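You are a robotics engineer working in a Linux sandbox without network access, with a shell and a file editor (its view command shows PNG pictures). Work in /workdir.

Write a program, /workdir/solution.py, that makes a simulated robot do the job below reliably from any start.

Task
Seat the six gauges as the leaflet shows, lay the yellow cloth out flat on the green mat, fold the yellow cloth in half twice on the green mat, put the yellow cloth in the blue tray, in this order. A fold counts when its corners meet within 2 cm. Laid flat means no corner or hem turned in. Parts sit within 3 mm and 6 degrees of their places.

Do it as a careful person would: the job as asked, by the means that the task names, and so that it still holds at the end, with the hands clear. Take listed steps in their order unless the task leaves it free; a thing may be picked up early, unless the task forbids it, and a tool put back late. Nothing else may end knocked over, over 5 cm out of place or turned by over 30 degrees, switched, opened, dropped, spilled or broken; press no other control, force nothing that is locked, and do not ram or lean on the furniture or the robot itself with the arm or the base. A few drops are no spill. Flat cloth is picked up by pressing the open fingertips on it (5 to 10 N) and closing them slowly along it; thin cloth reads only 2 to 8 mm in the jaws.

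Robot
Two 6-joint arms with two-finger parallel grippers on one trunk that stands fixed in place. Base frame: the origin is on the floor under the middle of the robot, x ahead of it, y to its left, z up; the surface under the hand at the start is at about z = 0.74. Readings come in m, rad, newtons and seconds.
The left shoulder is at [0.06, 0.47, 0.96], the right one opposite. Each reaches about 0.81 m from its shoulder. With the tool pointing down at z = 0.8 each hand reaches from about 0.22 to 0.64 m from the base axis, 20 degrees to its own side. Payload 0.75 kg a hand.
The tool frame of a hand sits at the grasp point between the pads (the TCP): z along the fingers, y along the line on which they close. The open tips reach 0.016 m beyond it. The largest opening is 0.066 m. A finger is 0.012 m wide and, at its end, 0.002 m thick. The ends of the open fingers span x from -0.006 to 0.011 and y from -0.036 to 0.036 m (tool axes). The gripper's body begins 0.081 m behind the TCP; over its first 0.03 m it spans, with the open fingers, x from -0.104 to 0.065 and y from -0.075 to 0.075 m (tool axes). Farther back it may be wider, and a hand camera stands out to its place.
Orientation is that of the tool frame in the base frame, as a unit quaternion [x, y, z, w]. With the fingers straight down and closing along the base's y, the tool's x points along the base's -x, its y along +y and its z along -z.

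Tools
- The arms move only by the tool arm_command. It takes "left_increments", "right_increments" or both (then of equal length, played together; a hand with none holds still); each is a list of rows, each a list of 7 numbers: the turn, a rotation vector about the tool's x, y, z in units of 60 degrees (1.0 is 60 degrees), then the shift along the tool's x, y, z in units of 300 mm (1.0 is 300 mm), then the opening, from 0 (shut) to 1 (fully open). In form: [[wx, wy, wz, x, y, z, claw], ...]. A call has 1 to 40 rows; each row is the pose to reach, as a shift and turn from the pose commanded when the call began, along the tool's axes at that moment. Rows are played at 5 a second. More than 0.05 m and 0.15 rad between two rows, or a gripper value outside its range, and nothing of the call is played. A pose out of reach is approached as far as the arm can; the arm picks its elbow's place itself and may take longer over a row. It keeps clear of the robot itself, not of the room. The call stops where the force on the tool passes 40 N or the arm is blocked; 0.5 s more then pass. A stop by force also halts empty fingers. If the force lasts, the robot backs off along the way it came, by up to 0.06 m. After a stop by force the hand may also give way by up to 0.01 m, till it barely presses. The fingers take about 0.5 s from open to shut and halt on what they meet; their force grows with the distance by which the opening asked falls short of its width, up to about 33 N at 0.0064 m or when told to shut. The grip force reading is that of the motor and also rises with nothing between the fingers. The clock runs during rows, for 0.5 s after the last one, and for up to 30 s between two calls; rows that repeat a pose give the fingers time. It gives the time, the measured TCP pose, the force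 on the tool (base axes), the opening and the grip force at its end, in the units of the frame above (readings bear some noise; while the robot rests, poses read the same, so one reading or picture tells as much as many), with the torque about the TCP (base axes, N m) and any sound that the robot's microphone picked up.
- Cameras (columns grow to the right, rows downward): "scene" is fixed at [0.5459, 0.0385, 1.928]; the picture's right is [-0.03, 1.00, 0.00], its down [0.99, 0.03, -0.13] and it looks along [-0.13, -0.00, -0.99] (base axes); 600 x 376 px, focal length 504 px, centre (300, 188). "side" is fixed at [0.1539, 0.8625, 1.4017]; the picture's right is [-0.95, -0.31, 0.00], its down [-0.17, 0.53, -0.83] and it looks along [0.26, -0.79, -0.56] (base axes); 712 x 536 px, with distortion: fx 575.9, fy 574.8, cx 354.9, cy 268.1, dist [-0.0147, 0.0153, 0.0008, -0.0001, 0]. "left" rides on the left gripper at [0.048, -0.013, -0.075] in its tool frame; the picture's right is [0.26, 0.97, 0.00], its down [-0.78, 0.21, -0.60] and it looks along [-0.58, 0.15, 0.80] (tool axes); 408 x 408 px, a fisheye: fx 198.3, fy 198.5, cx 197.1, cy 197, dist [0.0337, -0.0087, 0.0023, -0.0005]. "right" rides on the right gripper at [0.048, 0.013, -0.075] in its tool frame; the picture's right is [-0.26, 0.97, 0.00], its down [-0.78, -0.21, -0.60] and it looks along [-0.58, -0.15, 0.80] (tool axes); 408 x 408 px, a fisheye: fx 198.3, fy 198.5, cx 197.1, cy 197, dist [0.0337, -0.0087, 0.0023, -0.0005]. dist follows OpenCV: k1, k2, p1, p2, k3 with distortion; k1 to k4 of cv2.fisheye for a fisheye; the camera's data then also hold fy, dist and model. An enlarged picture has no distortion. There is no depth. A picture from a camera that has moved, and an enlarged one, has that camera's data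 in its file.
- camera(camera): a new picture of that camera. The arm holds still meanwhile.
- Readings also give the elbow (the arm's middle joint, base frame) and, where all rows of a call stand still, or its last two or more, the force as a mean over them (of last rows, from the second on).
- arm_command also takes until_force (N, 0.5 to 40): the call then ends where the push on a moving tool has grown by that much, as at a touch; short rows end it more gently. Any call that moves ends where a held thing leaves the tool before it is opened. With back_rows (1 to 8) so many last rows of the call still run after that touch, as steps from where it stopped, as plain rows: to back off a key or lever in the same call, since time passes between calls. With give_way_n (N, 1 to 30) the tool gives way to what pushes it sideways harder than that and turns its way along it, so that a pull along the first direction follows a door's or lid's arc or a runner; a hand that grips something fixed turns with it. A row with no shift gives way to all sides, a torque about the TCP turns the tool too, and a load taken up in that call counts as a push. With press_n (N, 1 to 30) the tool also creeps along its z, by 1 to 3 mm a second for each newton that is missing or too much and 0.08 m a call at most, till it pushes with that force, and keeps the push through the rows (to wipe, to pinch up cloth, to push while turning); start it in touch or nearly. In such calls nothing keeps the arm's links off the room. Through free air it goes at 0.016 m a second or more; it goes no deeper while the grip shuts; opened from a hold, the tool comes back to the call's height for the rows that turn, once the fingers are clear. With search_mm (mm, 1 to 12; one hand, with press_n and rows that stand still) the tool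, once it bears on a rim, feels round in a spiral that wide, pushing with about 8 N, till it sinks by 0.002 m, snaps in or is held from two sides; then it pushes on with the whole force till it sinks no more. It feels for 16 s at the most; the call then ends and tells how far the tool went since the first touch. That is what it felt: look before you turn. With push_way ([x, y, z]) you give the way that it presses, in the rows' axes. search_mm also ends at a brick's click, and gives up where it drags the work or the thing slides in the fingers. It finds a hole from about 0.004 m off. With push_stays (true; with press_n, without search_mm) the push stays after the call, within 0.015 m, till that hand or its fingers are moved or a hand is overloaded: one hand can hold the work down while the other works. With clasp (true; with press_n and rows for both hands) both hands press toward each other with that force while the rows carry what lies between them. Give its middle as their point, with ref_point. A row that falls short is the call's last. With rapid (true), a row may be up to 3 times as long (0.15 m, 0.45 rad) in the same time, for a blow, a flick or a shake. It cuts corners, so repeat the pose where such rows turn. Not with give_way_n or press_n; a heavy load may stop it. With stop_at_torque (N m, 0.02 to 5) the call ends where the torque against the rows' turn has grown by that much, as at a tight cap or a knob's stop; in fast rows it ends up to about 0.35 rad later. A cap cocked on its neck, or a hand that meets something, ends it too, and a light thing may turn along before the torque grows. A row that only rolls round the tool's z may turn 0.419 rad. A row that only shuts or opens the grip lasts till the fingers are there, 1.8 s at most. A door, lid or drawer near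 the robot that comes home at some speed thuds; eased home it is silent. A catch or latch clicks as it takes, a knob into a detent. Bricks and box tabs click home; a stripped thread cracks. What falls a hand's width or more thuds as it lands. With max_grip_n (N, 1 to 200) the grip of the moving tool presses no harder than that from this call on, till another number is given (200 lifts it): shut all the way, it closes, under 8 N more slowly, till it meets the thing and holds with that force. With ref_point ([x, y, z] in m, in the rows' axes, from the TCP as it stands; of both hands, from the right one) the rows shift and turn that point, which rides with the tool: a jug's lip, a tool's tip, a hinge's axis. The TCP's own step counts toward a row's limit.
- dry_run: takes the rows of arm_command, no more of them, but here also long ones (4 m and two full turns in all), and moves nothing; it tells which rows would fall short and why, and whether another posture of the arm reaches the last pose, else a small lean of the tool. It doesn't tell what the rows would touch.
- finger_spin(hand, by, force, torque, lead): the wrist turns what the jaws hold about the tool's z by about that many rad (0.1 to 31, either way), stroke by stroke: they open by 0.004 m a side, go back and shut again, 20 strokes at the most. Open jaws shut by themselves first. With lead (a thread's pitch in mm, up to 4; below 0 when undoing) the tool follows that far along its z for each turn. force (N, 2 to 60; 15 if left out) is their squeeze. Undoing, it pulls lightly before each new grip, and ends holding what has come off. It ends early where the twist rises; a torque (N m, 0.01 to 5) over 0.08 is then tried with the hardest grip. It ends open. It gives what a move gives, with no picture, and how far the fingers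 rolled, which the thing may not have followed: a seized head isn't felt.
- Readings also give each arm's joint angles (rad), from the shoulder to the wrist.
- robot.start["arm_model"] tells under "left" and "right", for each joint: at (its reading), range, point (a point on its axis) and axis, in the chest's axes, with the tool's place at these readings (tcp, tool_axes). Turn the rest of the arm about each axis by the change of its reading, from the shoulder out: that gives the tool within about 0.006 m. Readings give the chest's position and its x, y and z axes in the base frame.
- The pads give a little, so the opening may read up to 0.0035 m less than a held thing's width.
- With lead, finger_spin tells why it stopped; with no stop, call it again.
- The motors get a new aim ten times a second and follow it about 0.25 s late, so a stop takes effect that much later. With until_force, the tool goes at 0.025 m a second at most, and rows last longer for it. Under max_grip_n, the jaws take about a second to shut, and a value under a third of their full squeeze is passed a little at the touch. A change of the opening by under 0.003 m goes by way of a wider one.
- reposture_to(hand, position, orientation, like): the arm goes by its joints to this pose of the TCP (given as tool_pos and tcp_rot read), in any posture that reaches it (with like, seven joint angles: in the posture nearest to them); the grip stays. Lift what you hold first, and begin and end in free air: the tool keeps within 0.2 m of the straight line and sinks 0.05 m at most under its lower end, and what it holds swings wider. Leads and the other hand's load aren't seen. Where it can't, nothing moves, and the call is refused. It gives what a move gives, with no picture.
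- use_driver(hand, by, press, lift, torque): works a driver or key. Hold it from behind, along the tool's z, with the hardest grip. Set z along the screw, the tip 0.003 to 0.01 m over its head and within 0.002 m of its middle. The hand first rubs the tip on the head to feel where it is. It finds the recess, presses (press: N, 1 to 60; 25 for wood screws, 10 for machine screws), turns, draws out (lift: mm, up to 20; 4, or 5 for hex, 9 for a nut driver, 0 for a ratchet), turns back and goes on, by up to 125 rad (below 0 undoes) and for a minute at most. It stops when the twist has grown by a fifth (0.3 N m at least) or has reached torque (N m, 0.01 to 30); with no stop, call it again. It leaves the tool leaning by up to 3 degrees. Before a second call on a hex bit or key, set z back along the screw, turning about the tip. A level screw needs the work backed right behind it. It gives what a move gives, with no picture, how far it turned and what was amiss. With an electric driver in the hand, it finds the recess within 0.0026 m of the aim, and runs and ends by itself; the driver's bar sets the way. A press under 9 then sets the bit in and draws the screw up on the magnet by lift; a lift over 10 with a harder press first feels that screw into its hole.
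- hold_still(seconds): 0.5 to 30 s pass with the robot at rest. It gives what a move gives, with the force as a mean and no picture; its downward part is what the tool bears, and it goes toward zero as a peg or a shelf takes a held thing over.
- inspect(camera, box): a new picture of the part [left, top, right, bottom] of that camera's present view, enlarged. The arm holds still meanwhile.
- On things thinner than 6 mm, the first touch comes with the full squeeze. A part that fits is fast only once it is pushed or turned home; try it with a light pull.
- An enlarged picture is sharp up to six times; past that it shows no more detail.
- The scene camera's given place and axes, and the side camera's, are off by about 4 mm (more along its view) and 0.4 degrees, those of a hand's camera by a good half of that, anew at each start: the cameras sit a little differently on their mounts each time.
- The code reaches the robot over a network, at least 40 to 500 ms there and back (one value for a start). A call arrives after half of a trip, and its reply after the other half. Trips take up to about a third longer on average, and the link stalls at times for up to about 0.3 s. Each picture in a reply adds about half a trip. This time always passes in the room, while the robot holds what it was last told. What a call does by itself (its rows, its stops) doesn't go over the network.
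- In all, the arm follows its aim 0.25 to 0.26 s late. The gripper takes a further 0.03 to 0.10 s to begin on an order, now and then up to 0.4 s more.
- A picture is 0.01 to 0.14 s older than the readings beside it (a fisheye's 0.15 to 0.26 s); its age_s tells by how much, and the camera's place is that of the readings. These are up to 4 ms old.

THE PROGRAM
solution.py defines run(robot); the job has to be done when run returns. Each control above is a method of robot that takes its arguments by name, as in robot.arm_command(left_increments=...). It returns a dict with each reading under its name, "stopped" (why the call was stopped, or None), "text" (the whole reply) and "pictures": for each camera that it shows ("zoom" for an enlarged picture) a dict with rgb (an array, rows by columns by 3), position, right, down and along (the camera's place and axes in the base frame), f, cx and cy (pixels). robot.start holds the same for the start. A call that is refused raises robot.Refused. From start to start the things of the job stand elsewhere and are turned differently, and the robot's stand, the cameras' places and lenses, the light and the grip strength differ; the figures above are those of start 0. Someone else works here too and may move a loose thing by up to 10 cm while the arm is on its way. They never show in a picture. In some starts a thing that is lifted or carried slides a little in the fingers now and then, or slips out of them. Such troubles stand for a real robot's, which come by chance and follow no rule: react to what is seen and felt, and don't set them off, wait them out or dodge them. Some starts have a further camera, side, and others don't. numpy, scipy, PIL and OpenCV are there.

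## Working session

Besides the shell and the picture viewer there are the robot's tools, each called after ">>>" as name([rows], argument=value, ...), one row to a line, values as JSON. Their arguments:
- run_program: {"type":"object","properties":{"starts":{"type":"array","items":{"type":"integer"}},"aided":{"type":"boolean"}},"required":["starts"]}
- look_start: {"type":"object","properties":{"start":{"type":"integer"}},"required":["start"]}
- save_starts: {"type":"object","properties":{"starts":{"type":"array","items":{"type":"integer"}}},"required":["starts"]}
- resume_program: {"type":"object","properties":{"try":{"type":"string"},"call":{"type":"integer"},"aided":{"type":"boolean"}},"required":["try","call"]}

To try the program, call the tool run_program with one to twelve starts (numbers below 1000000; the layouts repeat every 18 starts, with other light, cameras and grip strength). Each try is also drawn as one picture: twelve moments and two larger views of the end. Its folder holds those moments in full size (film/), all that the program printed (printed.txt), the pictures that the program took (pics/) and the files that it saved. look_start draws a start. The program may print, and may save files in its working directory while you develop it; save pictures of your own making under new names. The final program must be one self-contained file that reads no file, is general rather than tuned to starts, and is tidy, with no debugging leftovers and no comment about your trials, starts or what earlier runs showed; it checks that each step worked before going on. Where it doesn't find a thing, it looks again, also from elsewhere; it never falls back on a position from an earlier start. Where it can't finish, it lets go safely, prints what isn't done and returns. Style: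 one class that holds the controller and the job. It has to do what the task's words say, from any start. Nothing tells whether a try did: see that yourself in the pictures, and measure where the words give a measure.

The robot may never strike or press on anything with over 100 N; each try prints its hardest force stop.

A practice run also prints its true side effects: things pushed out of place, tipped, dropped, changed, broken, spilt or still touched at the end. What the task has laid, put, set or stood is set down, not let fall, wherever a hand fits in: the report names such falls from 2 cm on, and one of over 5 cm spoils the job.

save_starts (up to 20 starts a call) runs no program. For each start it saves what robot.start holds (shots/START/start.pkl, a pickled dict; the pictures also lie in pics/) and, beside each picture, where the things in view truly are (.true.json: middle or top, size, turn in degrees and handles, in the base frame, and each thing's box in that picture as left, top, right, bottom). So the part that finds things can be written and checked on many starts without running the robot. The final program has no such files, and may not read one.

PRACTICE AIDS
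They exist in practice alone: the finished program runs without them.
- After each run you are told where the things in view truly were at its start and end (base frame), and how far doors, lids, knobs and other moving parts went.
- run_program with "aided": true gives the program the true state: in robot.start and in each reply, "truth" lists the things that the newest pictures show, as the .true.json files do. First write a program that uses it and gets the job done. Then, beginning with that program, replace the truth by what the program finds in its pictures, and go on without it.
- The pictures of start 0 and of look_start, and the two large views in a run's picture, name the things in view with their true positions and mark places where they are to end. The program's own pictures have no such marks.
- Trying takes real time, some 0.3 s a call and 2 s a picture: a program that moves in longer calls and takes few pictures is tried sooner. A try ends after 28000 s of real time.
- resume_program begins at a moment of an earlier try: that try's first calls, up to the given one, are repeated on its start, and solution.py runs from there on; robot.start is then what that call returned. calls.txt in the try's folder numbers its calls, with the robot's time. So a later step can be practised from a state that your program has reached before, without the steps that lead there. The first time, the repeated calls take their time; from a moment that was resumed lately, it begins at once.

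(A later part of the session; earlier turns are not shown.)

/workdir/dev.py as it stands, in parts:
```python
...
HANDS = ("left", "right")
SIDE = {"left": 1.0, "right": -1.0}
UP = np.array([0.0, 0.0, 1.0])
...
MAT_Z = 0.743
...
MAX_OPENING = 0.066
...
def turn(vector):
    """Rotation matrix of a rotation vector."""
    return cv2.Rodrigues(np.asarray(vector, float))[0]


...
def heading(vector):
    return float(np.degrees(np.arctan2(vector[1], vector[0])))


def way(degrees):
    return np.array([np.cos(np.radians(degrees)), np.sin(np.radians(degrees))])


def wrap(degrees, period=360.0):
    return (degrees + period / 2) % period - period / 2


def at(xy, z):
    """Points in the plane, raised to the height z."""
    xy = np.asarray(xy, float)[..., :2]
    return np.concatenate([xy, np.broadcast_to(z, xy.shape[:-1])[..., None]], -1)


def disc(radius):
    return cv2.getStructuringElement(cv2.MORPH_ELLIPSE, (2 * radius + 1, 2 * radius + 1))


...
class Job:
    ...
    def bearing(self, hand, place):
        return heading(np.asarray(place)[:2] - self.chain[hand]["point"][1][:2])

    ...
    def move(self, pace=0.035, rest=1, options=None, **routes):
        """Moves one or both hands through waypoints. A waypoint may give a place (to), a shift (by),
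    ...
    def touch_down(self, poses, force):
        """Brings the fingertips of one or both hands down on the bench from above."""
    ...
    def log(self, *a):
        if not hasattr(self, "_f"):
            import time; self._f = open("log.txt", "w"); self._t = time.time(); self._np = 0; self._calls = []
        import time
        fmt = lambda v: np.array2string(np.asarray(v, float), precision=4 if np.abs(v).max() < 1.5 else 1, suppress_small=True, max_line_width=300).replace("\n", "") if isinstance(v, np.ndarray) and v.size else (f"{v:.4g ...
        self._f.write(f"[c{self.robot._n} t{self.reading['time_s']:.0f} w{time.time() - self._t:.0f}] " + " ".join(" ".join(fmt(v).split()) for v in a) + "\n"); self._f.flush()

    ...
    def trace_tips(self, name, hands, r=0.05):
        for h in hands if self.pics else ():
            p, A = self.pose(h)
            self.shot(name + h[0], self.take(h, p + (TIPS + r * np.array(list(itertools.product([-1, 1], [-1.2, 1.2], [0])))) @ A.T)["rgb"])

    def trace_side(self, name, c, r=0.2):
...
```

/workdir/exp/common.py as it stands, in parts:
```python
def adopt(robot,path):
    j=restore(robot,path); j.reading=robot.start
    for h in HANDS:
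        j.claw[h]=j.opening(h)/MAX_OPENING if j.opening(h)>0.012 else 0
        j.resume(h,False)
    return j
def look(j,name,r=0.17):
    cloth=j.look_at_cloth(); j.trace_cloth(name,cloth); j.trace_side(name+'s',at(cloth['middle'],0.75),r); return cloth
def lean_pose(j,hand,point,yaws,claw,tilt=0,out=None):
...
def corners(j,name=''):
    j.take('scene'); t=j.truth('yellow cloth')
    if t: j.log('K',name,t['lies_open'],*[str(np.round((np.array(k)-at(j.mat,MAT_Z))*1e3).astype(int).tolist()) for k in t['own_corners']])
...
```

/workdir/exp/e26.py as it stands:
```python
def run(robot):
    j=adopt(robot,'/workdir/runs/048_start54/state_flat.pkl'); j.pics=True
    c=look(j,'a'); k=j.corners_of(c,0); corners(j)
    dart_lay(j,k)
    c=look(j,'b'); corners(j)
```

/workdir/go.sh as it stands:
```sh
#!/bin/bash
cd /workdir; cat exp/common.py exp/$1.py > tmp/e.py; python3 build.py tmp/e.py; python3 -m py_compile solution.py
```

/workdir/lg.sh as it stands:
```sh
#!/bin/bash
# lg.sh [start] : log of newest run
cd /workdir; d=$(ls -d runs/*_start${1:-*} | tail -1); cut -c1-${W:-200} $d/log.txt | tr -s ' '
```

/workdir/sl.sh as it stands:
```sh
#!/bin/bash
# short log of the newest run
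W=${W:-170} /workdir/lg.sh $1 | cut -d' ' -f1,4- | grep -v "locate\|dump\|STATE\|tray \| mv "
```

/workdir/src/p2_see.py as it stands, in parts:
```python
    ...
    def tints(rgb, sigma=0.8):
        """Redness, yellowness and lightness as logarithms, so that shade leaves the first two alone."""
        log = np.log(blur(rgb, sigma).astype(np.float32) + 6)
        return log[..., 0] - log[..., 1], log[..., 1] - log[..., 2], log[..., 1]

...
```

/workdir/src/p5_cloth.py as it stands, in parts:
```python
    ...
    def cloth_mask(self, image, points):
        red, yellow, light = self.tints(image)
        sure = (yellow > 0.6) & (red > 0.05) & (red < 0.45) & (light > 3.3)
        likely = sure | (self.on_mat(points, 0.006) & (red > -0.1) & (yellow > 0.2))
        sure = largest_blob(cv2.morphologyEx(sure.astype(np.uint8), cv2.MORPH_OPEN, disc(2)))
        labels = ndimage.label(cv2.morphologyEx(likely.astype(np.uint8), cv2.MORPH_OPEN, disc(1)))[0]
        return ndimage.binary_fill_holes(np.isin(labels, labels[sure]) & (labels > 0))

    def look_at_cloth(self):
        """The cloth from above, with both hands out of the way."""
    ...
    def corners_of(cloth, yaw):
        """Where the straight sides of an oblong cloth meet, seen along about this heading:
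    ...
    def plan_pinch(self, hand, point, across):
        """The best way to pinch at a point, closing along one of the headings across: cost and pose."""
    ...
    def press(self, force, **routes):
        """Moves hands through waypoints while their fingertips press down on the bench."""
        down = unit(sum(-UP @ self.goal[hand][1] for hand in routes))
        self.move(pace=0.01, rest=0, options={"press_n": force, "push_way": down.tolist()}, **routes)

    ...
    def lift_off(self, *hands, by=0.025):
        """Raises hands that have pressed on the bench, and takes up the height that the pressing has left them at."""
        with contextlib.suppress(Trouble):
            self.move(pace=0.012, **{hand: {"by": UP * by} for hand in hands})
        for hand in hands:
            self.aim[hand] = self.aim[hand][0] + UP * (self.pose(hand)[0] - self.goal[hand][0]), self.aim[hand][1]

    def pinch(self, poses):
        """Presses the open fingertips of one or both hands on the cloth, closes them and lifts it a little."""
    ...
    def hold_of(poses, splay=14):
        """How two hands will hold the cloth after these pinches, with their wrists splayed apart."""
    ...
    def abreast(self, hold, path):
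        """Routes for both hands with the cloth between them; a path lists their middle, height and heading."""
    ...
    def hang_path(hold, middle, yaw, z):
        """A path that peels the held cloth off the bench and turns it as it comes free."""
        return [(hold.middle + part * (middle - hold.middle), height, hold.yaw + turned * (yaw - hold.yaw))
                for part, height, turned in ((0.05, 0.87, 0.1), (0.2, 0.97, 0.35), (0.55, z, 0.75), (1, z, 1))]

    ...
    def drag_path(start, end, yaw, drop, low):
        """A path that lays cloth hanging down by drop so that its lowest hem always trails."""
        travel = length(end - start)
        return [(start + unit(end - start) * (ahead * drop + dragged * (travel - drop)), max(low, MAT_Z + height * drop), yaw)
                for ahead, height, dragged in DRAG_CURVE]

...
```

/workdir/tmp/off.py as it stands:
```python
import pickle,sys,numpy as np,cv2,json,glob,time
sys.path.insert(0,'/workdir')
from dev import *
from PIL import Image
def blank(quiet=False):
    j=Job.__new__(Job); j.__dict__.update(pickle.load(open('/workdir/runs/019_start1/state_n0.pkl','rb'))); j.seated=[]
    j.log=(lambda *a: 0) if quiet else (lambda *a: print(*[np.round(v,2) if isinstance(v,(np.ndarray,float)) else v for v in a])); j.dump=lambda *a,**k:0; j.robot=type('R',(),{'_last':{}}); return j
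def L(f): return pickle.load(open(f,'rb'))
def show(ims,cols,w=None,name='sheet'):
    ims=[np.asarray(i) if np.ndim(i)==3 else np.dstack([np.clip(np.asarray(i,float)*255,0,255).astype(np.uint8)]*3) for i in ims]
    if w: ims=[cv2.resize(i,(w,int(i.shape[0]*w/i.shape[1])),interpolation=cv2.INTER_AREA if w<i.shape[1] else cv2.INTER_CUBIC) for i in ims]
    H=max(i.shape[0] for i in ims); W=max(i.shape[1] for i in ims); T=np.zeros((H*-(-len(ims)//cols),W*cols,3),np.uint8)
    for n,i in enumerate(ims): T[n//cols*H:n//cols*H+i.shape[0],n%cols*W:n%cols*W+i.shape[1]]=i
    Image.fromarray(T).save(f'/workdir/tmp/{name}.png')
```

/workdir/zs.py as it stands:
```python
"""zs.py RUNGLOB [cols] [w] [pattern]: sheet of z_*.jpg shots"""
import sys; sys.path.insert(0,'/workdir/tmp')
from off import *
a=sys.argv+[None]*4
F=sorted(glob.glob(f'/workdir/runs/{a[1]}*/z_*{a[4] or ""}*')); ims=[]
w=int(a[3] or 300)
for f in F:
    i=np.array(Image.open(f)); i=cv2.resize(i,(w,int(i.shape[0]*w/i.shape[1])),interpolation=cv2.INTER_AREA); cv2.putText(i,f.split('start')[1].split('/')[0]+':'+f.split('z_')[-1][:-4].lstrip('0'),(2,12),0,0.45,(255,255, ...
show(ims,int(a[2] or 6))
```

View /workdir/tmp/sheet.png

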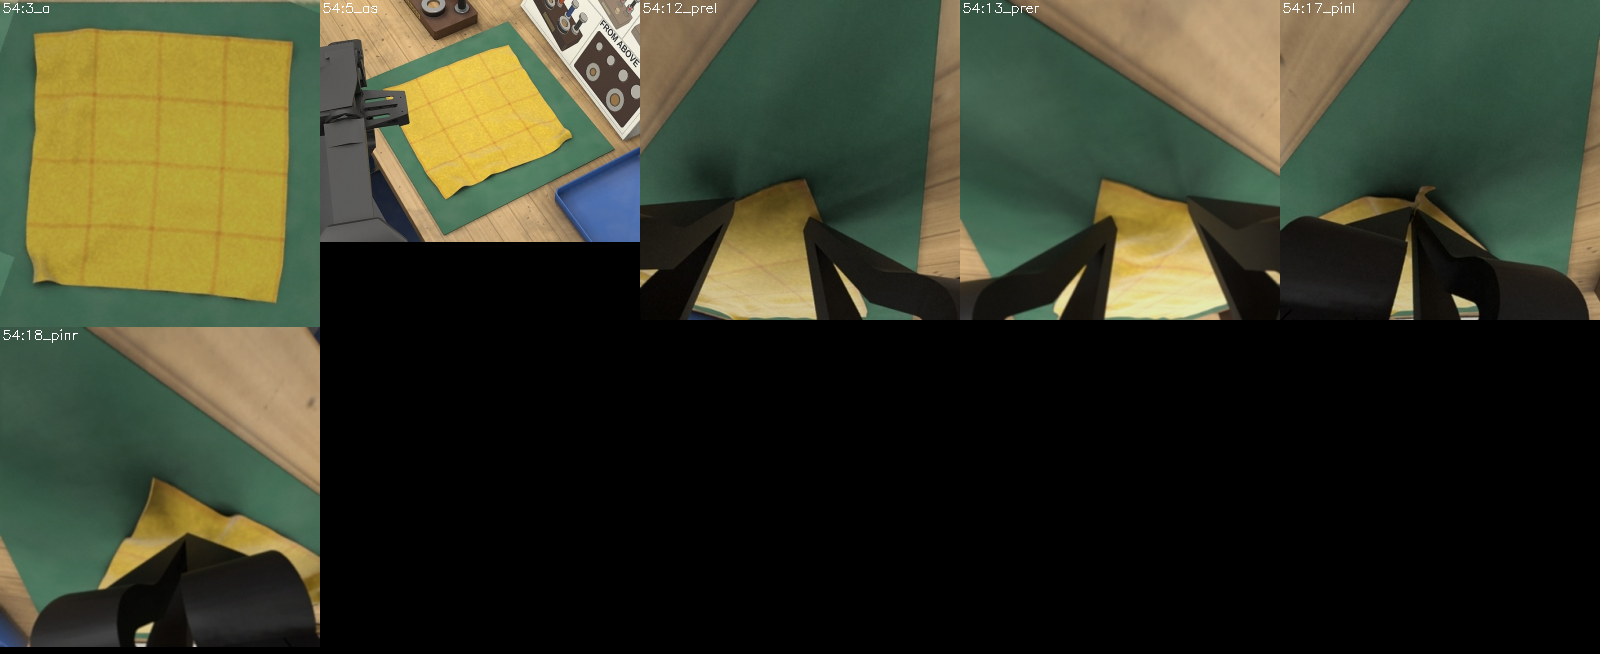

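```bash
cd /workdir && W=170 ./lg.sh | cut -d' ' -f1,4- | grep " mv " | tail -6; ls runs/048_start54/pics | tail -3; cat > tmp/t2.py <<'EOF'
from off import *
import os
j=blank(True)
for f in sorted(glob.glob('/workdir/runs/0[2-4]*/d_*_cloth.pkl')):
    d=f.split('/')[3]
    if d in globals().setdefault('seen',set()) or not d.startswith(('048','028','027')): continue
    seen.add(d); c=L(f)['cloth']; r,y,l=j.tints(c['image']); m=cv2.erode(c['mask'].astype(np.uint8),disc(3))>0
    o=~(cv2.dilate(c['mask'].astype(np.uint8),disc(15))>0)
    print(d,np.percentile(r[m],[5,50,95]).round(2),np.percentile(y[m],[5,50,95]).round(2),'out',np.percentile(r[o],[50,99]).round(2),np.percentile(y[o],[50,99]).round(2))
for f in sorted(glob.glob('/workdir/runs/048_start54/d_*_cloth.pkl')):
    c=L(f)['cloth']; r,y,l=j.tints(c['image']); m=cv2.erode(c['mask'].astype(np.uint8),disc(3))>0
    print(np.percentile(r[m],[5,50,95]).round(2),np.percentile(y[m],[5,50,95]).round(2))
EOF
cd tmp; python3 t2.py; grep -n "def tints" -A8 ../src/p2_see.py
```

```text
[c7 mv 13 l:[0.324,0.102,0.793] e[-6.1,0.4,-0.7] F[3,-2,6] w43.9 g0.0 r:[0.308,-0.15,0.797] e[-6.9,-3.3,3.0] F[1,0,7] w43.9 g0.0
[c10 mv 4 l:[0.327,0.099,0.764] e[-3.0,-2.2,0.6] F[-3,6,6] w43.9 g0.1 r:[0.313,-0.144,0.766] e[-2.1,3.1,1.9] F[-5,-6,7] w43.9 g0.0
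[c11 mv 5 l:[0.328,0.099,0.762] e[-1.8,-2.7,-1.9] F[-9,9,14] w43.9 g0.5 r:[0.314,-0.143,0.763] e[-0.7,3.9,-0.8] F[-8,-9,13] w44.2 g0.2 {'press_n': 6.5, 'push_wa
[c14 mv 6 l:[0.33,0.086,0.762] e[1.3,-0.2,-1.7] F[-6,16,10] w2.3 g27.1 r:[0.317,-0.132,0.763] e[1.0,-0.9,-0.6] F[-6,-20,14] w0.0 g21.1
[c15 mv 1 l:[0.33,0.085,0.762] e[1.3,-0.5,-1.7] F[-5,16,10] w2.3 g27.5 r:[0.317,-0.132,0.763] e[1.0,-0.6,-0.6] F[-7,-18,13] w0.0 g21.2
[c16 mv 4 l:[0.326,0.084,0.782] e[-2.8,-1.7,-7.0] F[2,0,-9] w2.3 g26.9 r:[0.315,-0.13,0.784] e[-1.5,1.2,-4.9] F[2,2,-10] w0.0 g21.5
278_right.png
290_scene.json
290_scene.png
048_start54 [0.1  0.16 0.22] [0.7  0.95 1.04] out [0.15 0.18] [0.28 0.32]
048_start55 [0.17 0.19 0.25] [0.73 1.   1.07] out [0.18 0.23] [0.28 0.34]
048_start56 [0.17 0.18 0.24] [0.75 0.98 1.06] out [0.18 0.21] [0.29 0.33]
048_start57 [0.18 0.2  0.25] [0.66 0.95 1.06] out [0.18 0.21] [0.26 0.31]
048_start58 [0.16 0.19 0.25] [0.65 0.87 1.05] out [0.19 0.22] [0.3  0.34]
048_start59 [0.17 0.19 0.25] [0.75 1.   1.06] out [0.17 0.2 ] [0.28 0.33]
048_start62 [0.15 0.16 0.22] [0.71 0.96 1.02] out [0.17 0.19] [0.3  0.35]
048_start64 [0.18 0.19 0.26] [0.75 0.98 1.05] out [0.19 0.22] [0.3  0.33]
048_start65 [0.16 0.18 0.25] [0.68 0.93 1.05] out [0.18 0.27] [0.3  1.05]
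048_start66 [0.16 0.18 0.25] [0.79 1.02 1.07] out [0.18 0.21] [0.3  0.33]
[0.1  0.16 0.22] [0.7  0.95 1.04]
[0.03 0.1  0.2 ] [0.77 0.96 1.03]
[0.03 0.11 0.19] [0.71 0.96 1.03]
[0.01 0.05 0.14] [0.89 0.94 1.  ]
92:    def tints(rgb, sigma=0.8):
93-        """Redness, yellowness and lightness as logarithms, so that shade leaves the first two alone."""
94-        log = np.log(blur(rgb, sigma).astype(np.float32) + 6)
95-        return log[..., 0] - log[..., 1], log[..., 1] - log[..., 2], log[..., 1]
96-
97-    def is_mat(self, rgb):
98-        red, yellow, light = self.tints(rgb)
99-        return (red < -0.2) & (yellow > 0.04) & (yellow < 0.5) & (light > 3.3)
100-
```

```bash
cd /workdir && sed -i 's/dart_lay(j,k)/dart_lay(j,k,0.038,0.052,8)/' exp/e26.py && ./go.sh e26
```

```text
(no output)
```

>>> resume_program(try="048_start54", call=241, aided=true)

```text
start 54: the program ran to its end; ended at 431 s after 39 calls; force stops 0; side effects: none; picture: runs/054_start54/film.png
truly, at the start (base frame, m): green plug gauge middle [0.396, 0.455, 0.778], turned 117.0 degrees; orange plug gauge middle [0.448, 0.182, 0.778], turned -88.0 degrees; blue plug gauge middle [0.429, 0.287, 0.778], turned 132.0 degrees; black plug gauge middle [0.367, 0.279, 0.778], turned -102.0 degrees; small ring gauge middle [0.382, 0.208, 0.748], turned -111.0 degrees; large ring gauge middle [0.416, 0.368, 0.75], turned -20.0 degrees; yellow cloth middle [0.371, -0.418, 0.763], its own corners [[0.287, -0.414, 0.754], [0.326, -0.486, 0.742], [0.335, -0.471, 0.775], [0.435, -0.321, 0.741]], 20% lying open; green mat top [0.461, -0.03, 0.743], turned 90.0 degrees; cloth tray top [0.586, -0.365, 0.744], turned -90.0 degrees; gauge stand middle [0.536, 0.305, 0.762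], turned -90.0 degrees; blue tray middle [0.586, -0.365, 0.755], turned -90.0 degrees; leaflet middle [0.784, -0.017, 0.873], turned -93.0 degrees
truly, at the end (base frame, m): green plug gauge middle [0.562, 0.38, 0.792], turned 107.0 degrees; orange plug gauge middle [0.563, 0.332, 0.792], turned -66.0 degrees; blue plug gauge middle [0.564, 0.282, 0.792], turned 148.0 degrees; black plug gauge middle [0.565, 0.23, 0.792], turned -34.0 degrees; small ring gauge middle [0.508, 0.351, 0.778], turned -126.0 degrees; large ring gauge middle [0.51, 0.259, 0.78], turned 10.0 degrees; yellow cloth middle [0.432, -0.028, 0.75], its own corners [[0.291, 0.102, 0.755], [0.549, 0.074, 0.744], [0.558, -0.133, 0.744], [0.292, -0.143, 0.744]], 75% lying open; green mat top [0.461, -0.03, 0.743], turned 90.0 degrees; cloth tray top [0.586, -0.365, 0.744], turned -90.0 degrees
```

```bash
cd /workdir && ./sl.sh; python3 zs.py 054 5 320
```

```text
[c3 CLOTH a area 0.9505 rect [296.4 302.2] -3 mid [-0.0073 0.0053]
[c3 TRUE 0.96 0.759 gaps [295. 400. 292. 275. 409. 283.] z [7. 1. 4. 1.]
[c6 K 0.96 [-139, 158, 7] [155, 139, 1] [133, -135, 4] [-150, -134, 1]
[c6 span 0.1937
[c16 PINCH 2.6mm 26.9N 2.3mm 27.3N
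[c22 K hang 0.18 [143, 113, 320] [170, 92, 86] [168, -96, 51] [152, -115, 286]
[c37 CLOTH b area 0.7316 rect [249.2 295.5] 2 mid [-0.0276 0.0145]
[c37 TRUE 0.75 0.777 gaps [260. 356. 245. 207. 336. 266.] z [12. 1. 1. 1.]
[c39 K 0.75 [-167, 135, 12] [91, 107, 1] [100, -100, 1] [-166, -110, 1]
```

View /workdir/tmp/sheet.png

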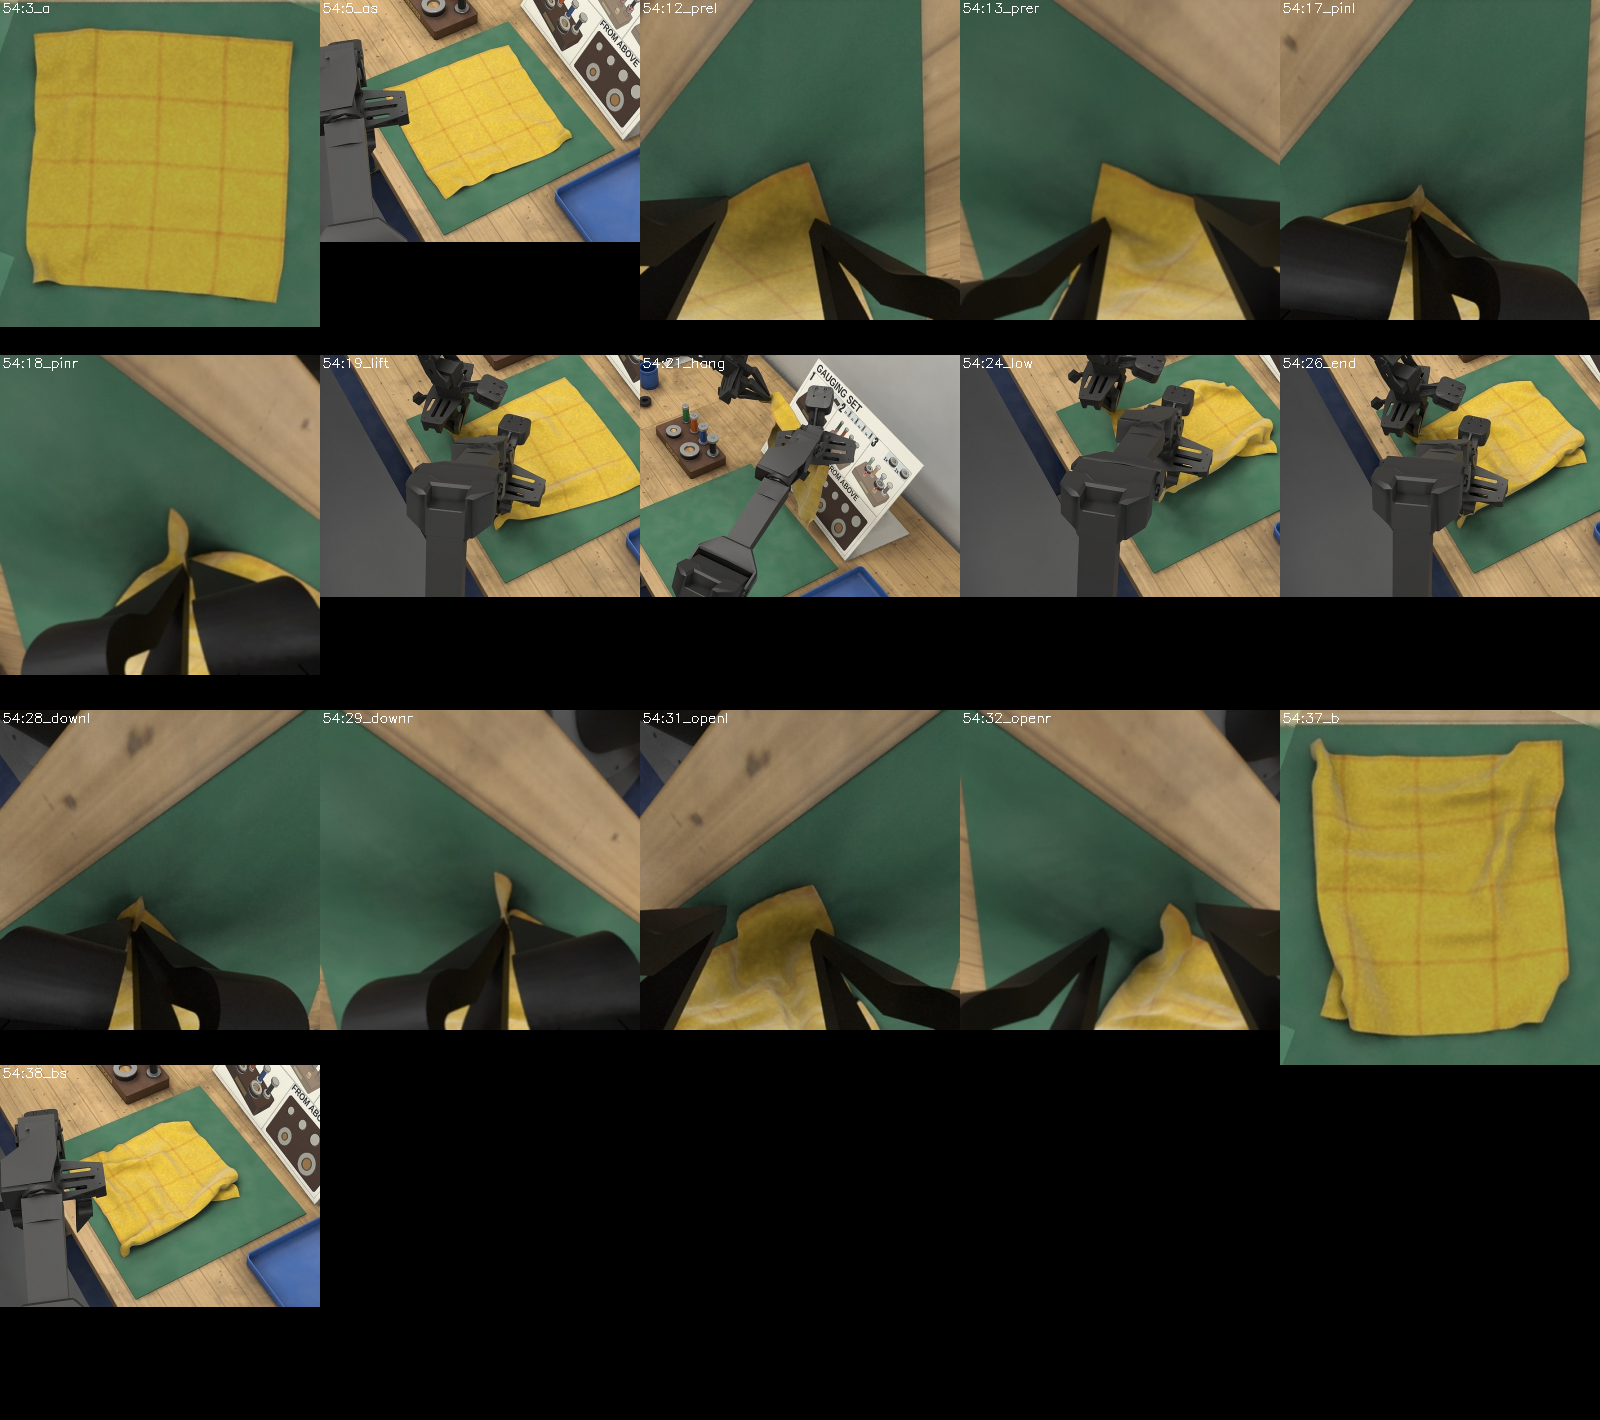

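```bash
cd /workdir && sed -i 's/sure = (yellow > 0.6) & (red > 0.05) & (red < 0.45)/sure = (yellow > 0.6) \& (red > -0.08) \& (red < 0.45)/' src/p5_cloth.py && cat >> exp/common.py <<'EOF'
def ridge_lay(j,k,inset=0.022,op=0.044,side=0.012,end=-0.175,pull=0.012):
    poses={}; yaw0=wrap(heading(k[0]-k[1])-90)
    for h,c in zip(HANDS,k):
        p=c+(inset+op/2)*way(yaw0)-SIDE[h]*side*way(yaw0+90)
        poses[h]=dict(j.plan_pinch(h,p,[(yaw0,0)])[1],claw=op/MAX_OPENING)
    hold=j.hold_of(poses)._replace(axes={h:turn(-UP*np.radians(yaw0))@poses[h]['axes'] for h in HANDS})
    j.log('span',hold.span); drop=0.295-inset-op
    y=j.mat[1]; far=np.array([j.mat[0]+0.16,y]); near=np.array([j.mat[0]+end+inset+op+pull,y])
    j.pinch(poses)
    j.move(pace=0.03,rest=4,**j.abreast(hold,j.hang_path(hold,far,0,MAT_Z+drop+0.045))); corners(j,'hang')
    path=j.drag_path(far,near-[0.008,0],0,drop,0.772)
    j.move(pace=0.02,**j.abreast(hold,path)); j.trace_side('low',at(near,0.77),0.15); corners(j,'low')
    j.move(pace=0.01,**j.abreast(hold,[(near,0.749,0)]))
    j.press(4,**{h:{'rows':6} for h in HANDS}); j.trace_tips('down',HANDS); corners(j,'down')
    j.press(4,**{h:{'rows':8,'claw':(op+0.003)/MAX_OPENING,'by':[-op/2-pull,0,0]} for h in HANDS}); j.trace_tips('open',HANDS)
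    j.lift_off(*HANDS,by=0.06)
EOF
cat > exp/e26.py <<'EOF'
def run(robot):
    j=adopt(robot,'/workdir/runs/048_start54/state_flat.pkl'); j.pics=True
    c=j.look_at_cloth(); k=j.corners_of(c,0); corners(j)
    ridge_lay(j,k)
    c=look(j,'b'); corners(j)
EOF
./go.sh e26
```

```text
(no output)
```

>>> resume_program(try="048_start54", call=241, aided=true)

```text
start 54: the program ran to its end; ended at 436 s after 37 calls; force stops 0; side effects: none; picture: runs/055_start54/film.png
truly, at the start (base frame, m): green plug gauge middle [0.396, 0.455, 0.778], turned 117.0 degrees; orange plug gauge middle [0.448, 0.182, 0.778], turned -88.0 degrees; blue plug gauge middle [0.429, 0.287, 0.778], turned 132.0 degrees; black plug gauge middle [0.367, 0.279, 0.778], turned -102.0 degrees; small ring gauge middle [0.382, 0.208, 0.748], turned -111.0 degrees; large ring gauge middle [0.416, 0.368, 0.75], turned -20.0 degrees; yellow cloth middle [0.371, -0.418, 0.763], its own corners [[0.287, -0.414, 0.754], [0.326, -0.486, 0.742], [0.335, -0.471, 0.775], [0.435, -0.321, 0.741]], 20% lying open; green mat top [0.461, -0.03, 0.743], turned 90.0 degrees; cloth tray top [0.586, -0.365, 0.744], turned -90.0 degrees; gauge stand middle [0.536, 0.305, 0.762], turned -90.0 degrees; blue tray middle [0.586, -0.365, 0.755], turned -90.0 degrees; leaflet middle [0.784, -0.017, 0.873], turned -93.0 degrees
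truly, at the end (base frame, m): green plug gauge middle [0.562, 0.38, 0.792], turned 107.0 degrees; orange plug gauge middle [0.563, 0.332, 0.792], turned -66.0 degrees; blue plug gauge middle [0.564, 0.282, 0.792], turned 148.0 degrees; black plug gauge middle [0.565, 0.23, 0.792], turned -34.0 degrees; small ring gauge middle [0.508, 0.351, 0.778], turned -126.0 degrees; large ring gauge middle [0.51, 0.259, 0.78], turned 10.0 degrees; yellow cloth middle [0.455, -0.025, 0.747], its own corners [[0.304, 0.091, 0.744], [0.59, 0.128, 0.744], [0.606, -0.163, 0.744], [0.31, -0.171, 0.745]], 92% lying open; green mat top [0.461, -0.03, 0.743], turned 90.0 degrees; cloth tray top [0.586, -0.365, 0.744], turned -90.0 degrees
```

```bash
cd /workdir && ./sl.sh; python3 zs.py 055 6 280
```

```text
[c4 K 0.96 [-139, 158, 7] [155, 139, 1] [133, -135, 4] [-150, -134, 1]
[c4 span 0.2603
[c14 PINCH 2.3mm 26.9N 2.6mm 12.0N
[c18 K hang 0.14 [159, 137, 234] [175, 152, 37] [196, -123, 23] [170, -141, 251]
[c22 K low 0.85 [-112, 141, 1] [133, 161, 1] [149, -131, 1] [-109, -144, 15]
[c27 K down 0.84 [-115, 135, 11] [133, 161, 1] [149, -131, 1] [-107, -141, 1]
[c35 CLOTH b area 0.9077 rect [296.8 298.7] 2 mid [0.0013 0.0024]
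[c35 TRUE 0.92 0.77 gaps [288. 395. 262. 291. 410. 296.] z [1. 1. 1. 2.]
[c37 K 0.92 [-154, 124, 1] [132, 161, 1] [148, -130, 1] [-148, -138, 2]
```

View /workdir/tmp/sheet.png

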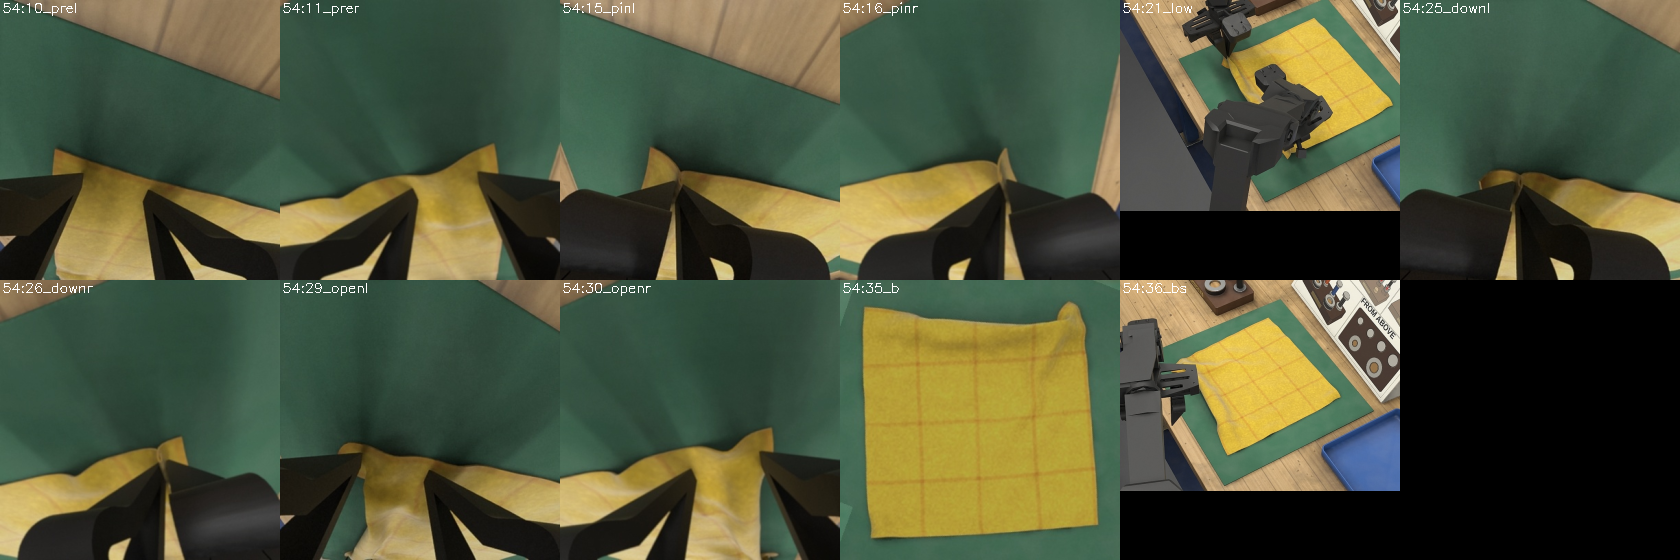

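```bash
cd /workdir && cat >> exp/common.py <<'EOF'
def ridge_lay(j,k,inset=0.045,op=0.044,side=0.012,back=0.045):
    poses={}; yaw0=wrap(heading(k[0]-k[1])-90)
    for h,c in zip(HANDS,k):
        p=c+(inset+op/2)*way(yaw0)-SIDE[h]*side*way(yaw0+90)
        poses[h]=dict(j.plan_pinch(h,p,[(yaw0,0)])[1],claw=op/MAX_OPENING)
    hold=j.hold_of(poses)._replace(axes={h:turn(-UP*np.radians(yaw0))@poses[h]['axes'] for h in HANDS})
    j.log('span',hold.span); drop=0.295-inset-op; X=np.array([1.,0])
    y=j.mat[1]; far=np.array([j.mat[0]+0.165,y]); near=np.array([j.mat[0]+0.125-drop+0.03,y])
    j.pinch(poses)
    j.move(pace=0.03,rest=4,**j.abreast(hold,j.hang_path(hold,far,0,MAT_Z+drop+0.045))); corners(j,'hang')
    h0=inset+0.03
    path=[(far+(near-far)*a,MAT_Z+h0+(drop-h0)*b,0) for a,b in ((0.05,1),(0.35,0.8),(0.65,0.45),(0.9,0.1),(1,0))]
    j.move(pace=0.02,**j.abreast(hold,path)); j.trace_side('low',at(near,0.77),0.15); corners(j,'low')
    j.move(pace=0.01,**j.abreast(hold,[(near+back*a*X,MAT_Z+h0*b,0) for a,b in ((0.45,0.75),(0.85,0.45),(1,0.1))]))
    j.press(4,**{h:{'rows':6} for h in HANDS}); j.trace_tips('down',HANDS); corners(j,'down')
    j.press(4,**{h:{'rows':8,'claw':(op+0.003)/MAX_OPENING,'by':[-op/2-0.003,0,0]} for h in HANDS}); j.trace_tips('open',HANDS)
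    j.lift_off(*HANDS,by=0.06)
def pull(j,k,by,inset=0.009,apart=0.002):
    yaw0=wrap(heading(k[0]-k[1])-90); poses={}
    for h,c in zip(HANDS,k):
        p=c+inset*(way(yaw0)-SIDE[h]*way(yaw0+90)); poses[h]=lean_pose(j,h,p,[j.bearing(h,p)],0)
    j.touch_down(poses,4); j.trace_tips('pre',HANDS)
    j.press(4,**{h:{'by':at(-by*way(yaw0)+apart*SIDE[h]*way(yaw0+90),0)} for h in HANDS}); j.trace_tips('pull',HANDS)
    j.lift_off(*HANDS,by=0.06)
EOF
cat > exp/e26.py <<'EOF'
def run(robot):
    j=adopt(robot,'/workdir/runs/048_start54/state_flat.pkl'); j.pics=True
    c=j.look_at_cloth(); k=j.corners_of(c,0); corners(j)
    ridge_lay(j,k)
    c=look(j,'b'); corners(j); k=j.corners_of(c,0)
    pull(j,k,0.31-(k[2:,0].mean()-k[:2,0].mean()))
    c=look(j,'c'); corners(j)
EOF
./go.sh e26
```

```text
(no output)
```

>>> resume_program(try="048_start54", call=241, aided=true)

```text
start 54: the program ran to its end; ended at 448 s after 53 calls; force stops 0; side effects: none; picture: runs/056_start54/film.png
truly, at the start (base frame, m): green plug gauge middle [0.396, 0.455, 0.778], turned 117.0 degrees; orange plug gauge middle [0.448, 0.182, 0.778], turned -88.0 degrees; blue plug gauge middle [0.429, 0.287, 0.778], turned 132.0 degrees; black plug gauge middle [0.367, 0.279, 0.778], turned -102.0 degrees; small ring gauge middle [0.382, 0.208, 0.748], turned -111.0 degrees; large ring gauge middle [0.416, 0.368, 0.75], turned -20.0 degrees; yellow cloth middle [0.371, -0.418, 0.763], its own corners [[0.287, -0.414, 0.754], [0.326, -0.486, 0.742], [0.335, -0.471, 0.775], [0.435, -0.321, 0.741]], 20% lying open; green mat top [0.461, -0.03, 0.743], turned 90.0 degrees; cloth tray top [0.586, -0.365, 0.744], turned -90.0 degrees; gauge stand middle [0.536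, 0.305, 0.762], turned -90.0 degrees; blue tray middle [0.586, -0.365, 0.755], turned -90.0 degrees; leaflet middle [0.784, -0.017, 0.873], turned -93.0 degrees
truly, at the end (base frame, m): green plug gauge middle [0.562, 0.38, 0.792], turned 107.0 degrees; orange plug gauge middle [0.563, 0.332, 0.792], turned -66.0 degrees; blue plug gauge middle [0.564, 0.282, 0.792], turned 148.0 degrees; black plug gauge middle [0.565, 0.23, 0.792], turned -34.0 degrees; small ring gauge middle [0.508, 0.351, 0.778], turned -126.0 degrees; large ring gauge middle [0.51, 0.259, 0.78], turned 10.0 degrees; yellow cloth middle [0.483, -0.029, 0.749], its own corners [[0.344, 0.093, 0.744], [0.612, 0.117, 0.744], [0.615, -0.168, 0.744], [0.403, -0.163, 0.744]], 75% lying open; green mat top [0.461, -0.03, 0.743], turned 90.0 degrees; cloth tray top [0.586, -0.365, 0.744], turned -90.0 degrees
```

```bash
cd /workdir && ./sl.sh; python3 zs.py 056 6 280
```

```text
[c4 K 0.96 [-139, 158, 7] [155, 139, 1] [133, -135, 4] [-150, -134, 1]
[c4 span 0.2603
[c14 PINCH 2.3mm 26.9N 2.3mm 27.3N
[c18 K hang 0.16 [147, 138, 205] [188, 146, 29] [203, -135, 26] [173, -136, 204]
[c22 K low 0.73 [-68, 145, 31] [154, 150, 1] [157, -136, 1] [-49, -140, 29]
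[c27 K down 0.66 [-48, 142, 1] [154, 150, 1] [157, -135, 1] [-27, -138, 2]
[c34 CLOTH b area 0.6837 rect [228.3 298.8] 1 mid [0.0487 0.001 ]
[c34 TRUE 0.69 0.773 gaps [229. 351. 263. 285. 351. 211.] z [1. 1. 1. 1.]
[c36 K 0.69 [-74, 129, 1] [154, 150, 1] [157, -135, 1] [-54, -133, 1]
[c51 CLOTH c area 0.7461 rect [268.9 299.4] 1 mid [0.0389 0.0045]
[c51 TRUE 0.75 0.783 gaps [269. 376. 263. 285. 349. 212.] z [1. 1. 1. 1.]
[c53 K 0.75 [-114, 126, 1] [154, 150, 1] [157, -135, 1] [-55, -130, 1]
```

View /workdir/tmp/sheet.png

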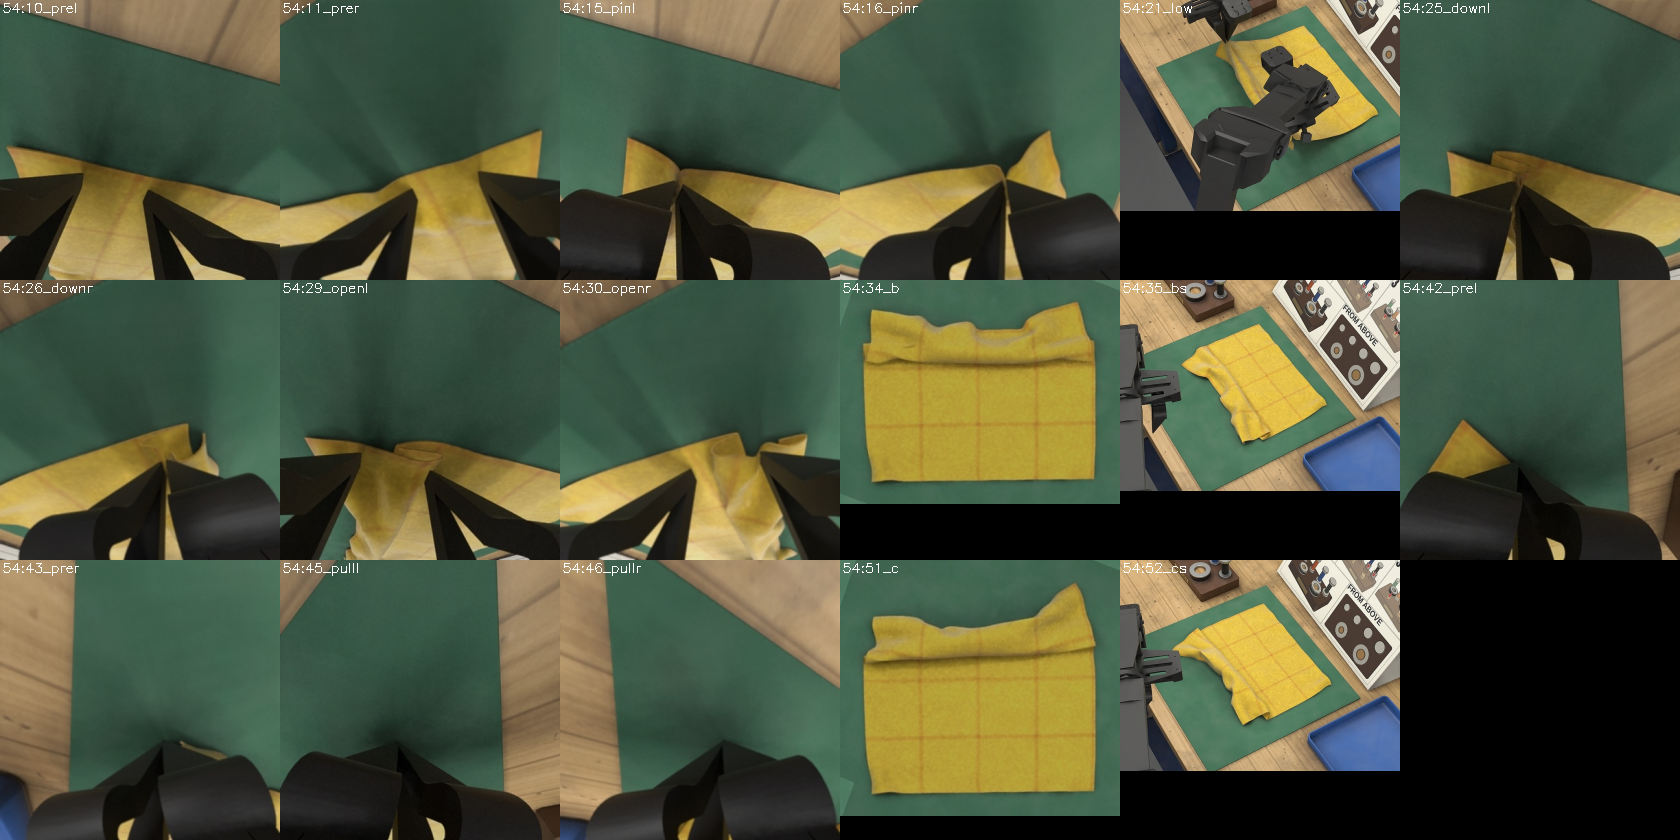

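```bash
cd /workdir && cat >> exp/common.py <<'EOF'
def tips_of(c):
    o=c['outline']; return np.array([o[np.argmax(o@way(a))] for a in (135,225,315,45)])
def pull(j,k,to,inset=0.012):
    yaw0=wrap(heading(k[0]-k[1])-90); poses={}
    for h,c in zip(HANDS,k):
        p=c+inset*(way(yaw0)-SIDE[h]*way(yaw0+90)); poses[h]=lean_pose(j,h,p,[j.bearing(h,p)],0)
    j.touch_down(poses,4); j.trace_tips('pre',HANDS)
    j.press(4,**{h:{'by':at(t-c,0)} for h,c,t in zip(HANDS,k,to)}); j.trace_tips('pull',HANDS)
    j.lift_off(*HANDS,by=0.06)
EOF
cat > exp/e27.py <<'EOF'
def run(robot):
    j=adopt(robot,'/workdir/runs/056_start54/state_b.pkl'); j.pics=True
    c=j.look_at_cloth(); k=tips_of(c); corners(j); j.log(k-j.mat)
    pull(j,k,[k[3]-[0.32,0],k[2]-[0.32,0]])
    c=look(j,'c'); corners(j)
EOF
./go.sh e27
```

```text
(no output)
```

>>> resume_program(try="056_start54", call=277, aided=true)

```text
start 54: the program ran to its end; ended at 449 s after 20 calls; force stops 0; side effects: none; picture: runs/057_start54/film.png
truly, at the start (base frame, m): green plug gauge middle [0.396, 0.455, 0.778], turned 117.0 degrees; orange plug gauge middle [0.448, 0.182, 0.778], turned -88.0 degrees; blue plug gauge middle [0.429, 0.287, 0.778], turned 132.0 degrees; black plug gauge middle [0.367, 0.279, 0.778], turned -102.0 degrees; small ring gauge middle [0.382, 0.208, 0.748], turned -111.0 degrees; large ring gauge middle [0.416, 0.368, 0.75], turned -20.0 degrees; yellow cloth middle [0.371, -0.418, 0.763], its own corners [[0.287, -0.414, 0.754], [0.326, -0.486, 0.742], [0.335, -0.471, 0.775], [0.435, -0.321, 0.741]], 20% lying open; green mat top [0.461, -0.03, 0.743], turned 90.0 degrees; cloth tray top [0.586, -0.365, 0.744], turned -90.0 degrees; gauge stand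 middle [0.536, 0.305, 0.762], turned -90.0 degrees; blue tray middle [0.586, -0.365, 0.755], turned -90.0 degrees; leaflet middle [0.784, -0.017, 0.873], turned -93.0 degrees
truly, at the end (base frame, m): green plug gauge middle [0.562, 0.38, 0.792], turned 107.0 degrees; orange plug gauge middle [0.563, 0.332, 0.792], turned -66.0 degrees; blue plug gauge middle [0.564, 0.282, 0.792], turned 148.0 degrees; black plug gauge middle [0.565, 0.23, 0.792], turned -34.0 degrees; small ring gauge middle [0.508, 0.351, 0.778], turned -126.0 degrees; large ring gauge middle [0.51, 0.259, 0.78], turned 10.0 degrees; yellow cloth middle [0.451, -0.03, 0.746], its own corners [[0.305, 0.107, 0.744], [0.602, 0.111, 0.744], [0.584, -0.18, 0.744], [0.32, -0.165, 0.744]], 91% lying open; green mat top [0.461, -0.03, 0.743], turned 90.0 degrees; cloth tray top [0.586, -0.365, 0.744], turned -90.0 degrees
```

```bash
cd /workdir && ./sl.sh; python3 zs.py 057 6 280
```

```text
[c3 K 0.69 [-74, 129, 1] [154, 150, 1] [157, -135, 1] [-54, -133, 1]
[c3 [[-0.0755 0.1265] [-0.0654 -0.1386] [ 0.1539 -0.1383] [ 0.1506 0.1465]]
[c18 CLOTH c area 0.8868 rect [296.3 297.7] -2 mid [-0.0009 0.0006]
[c18 TRUE 0.91 0.772 gaps [297. 400. 272. 292. 395. 264.] z [1. 1. 1. 1.]
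[c20 K 0.91 [-153, 140, 1] [144, 144, 1] [126, -147, 1] [-138, -132, 1]
```

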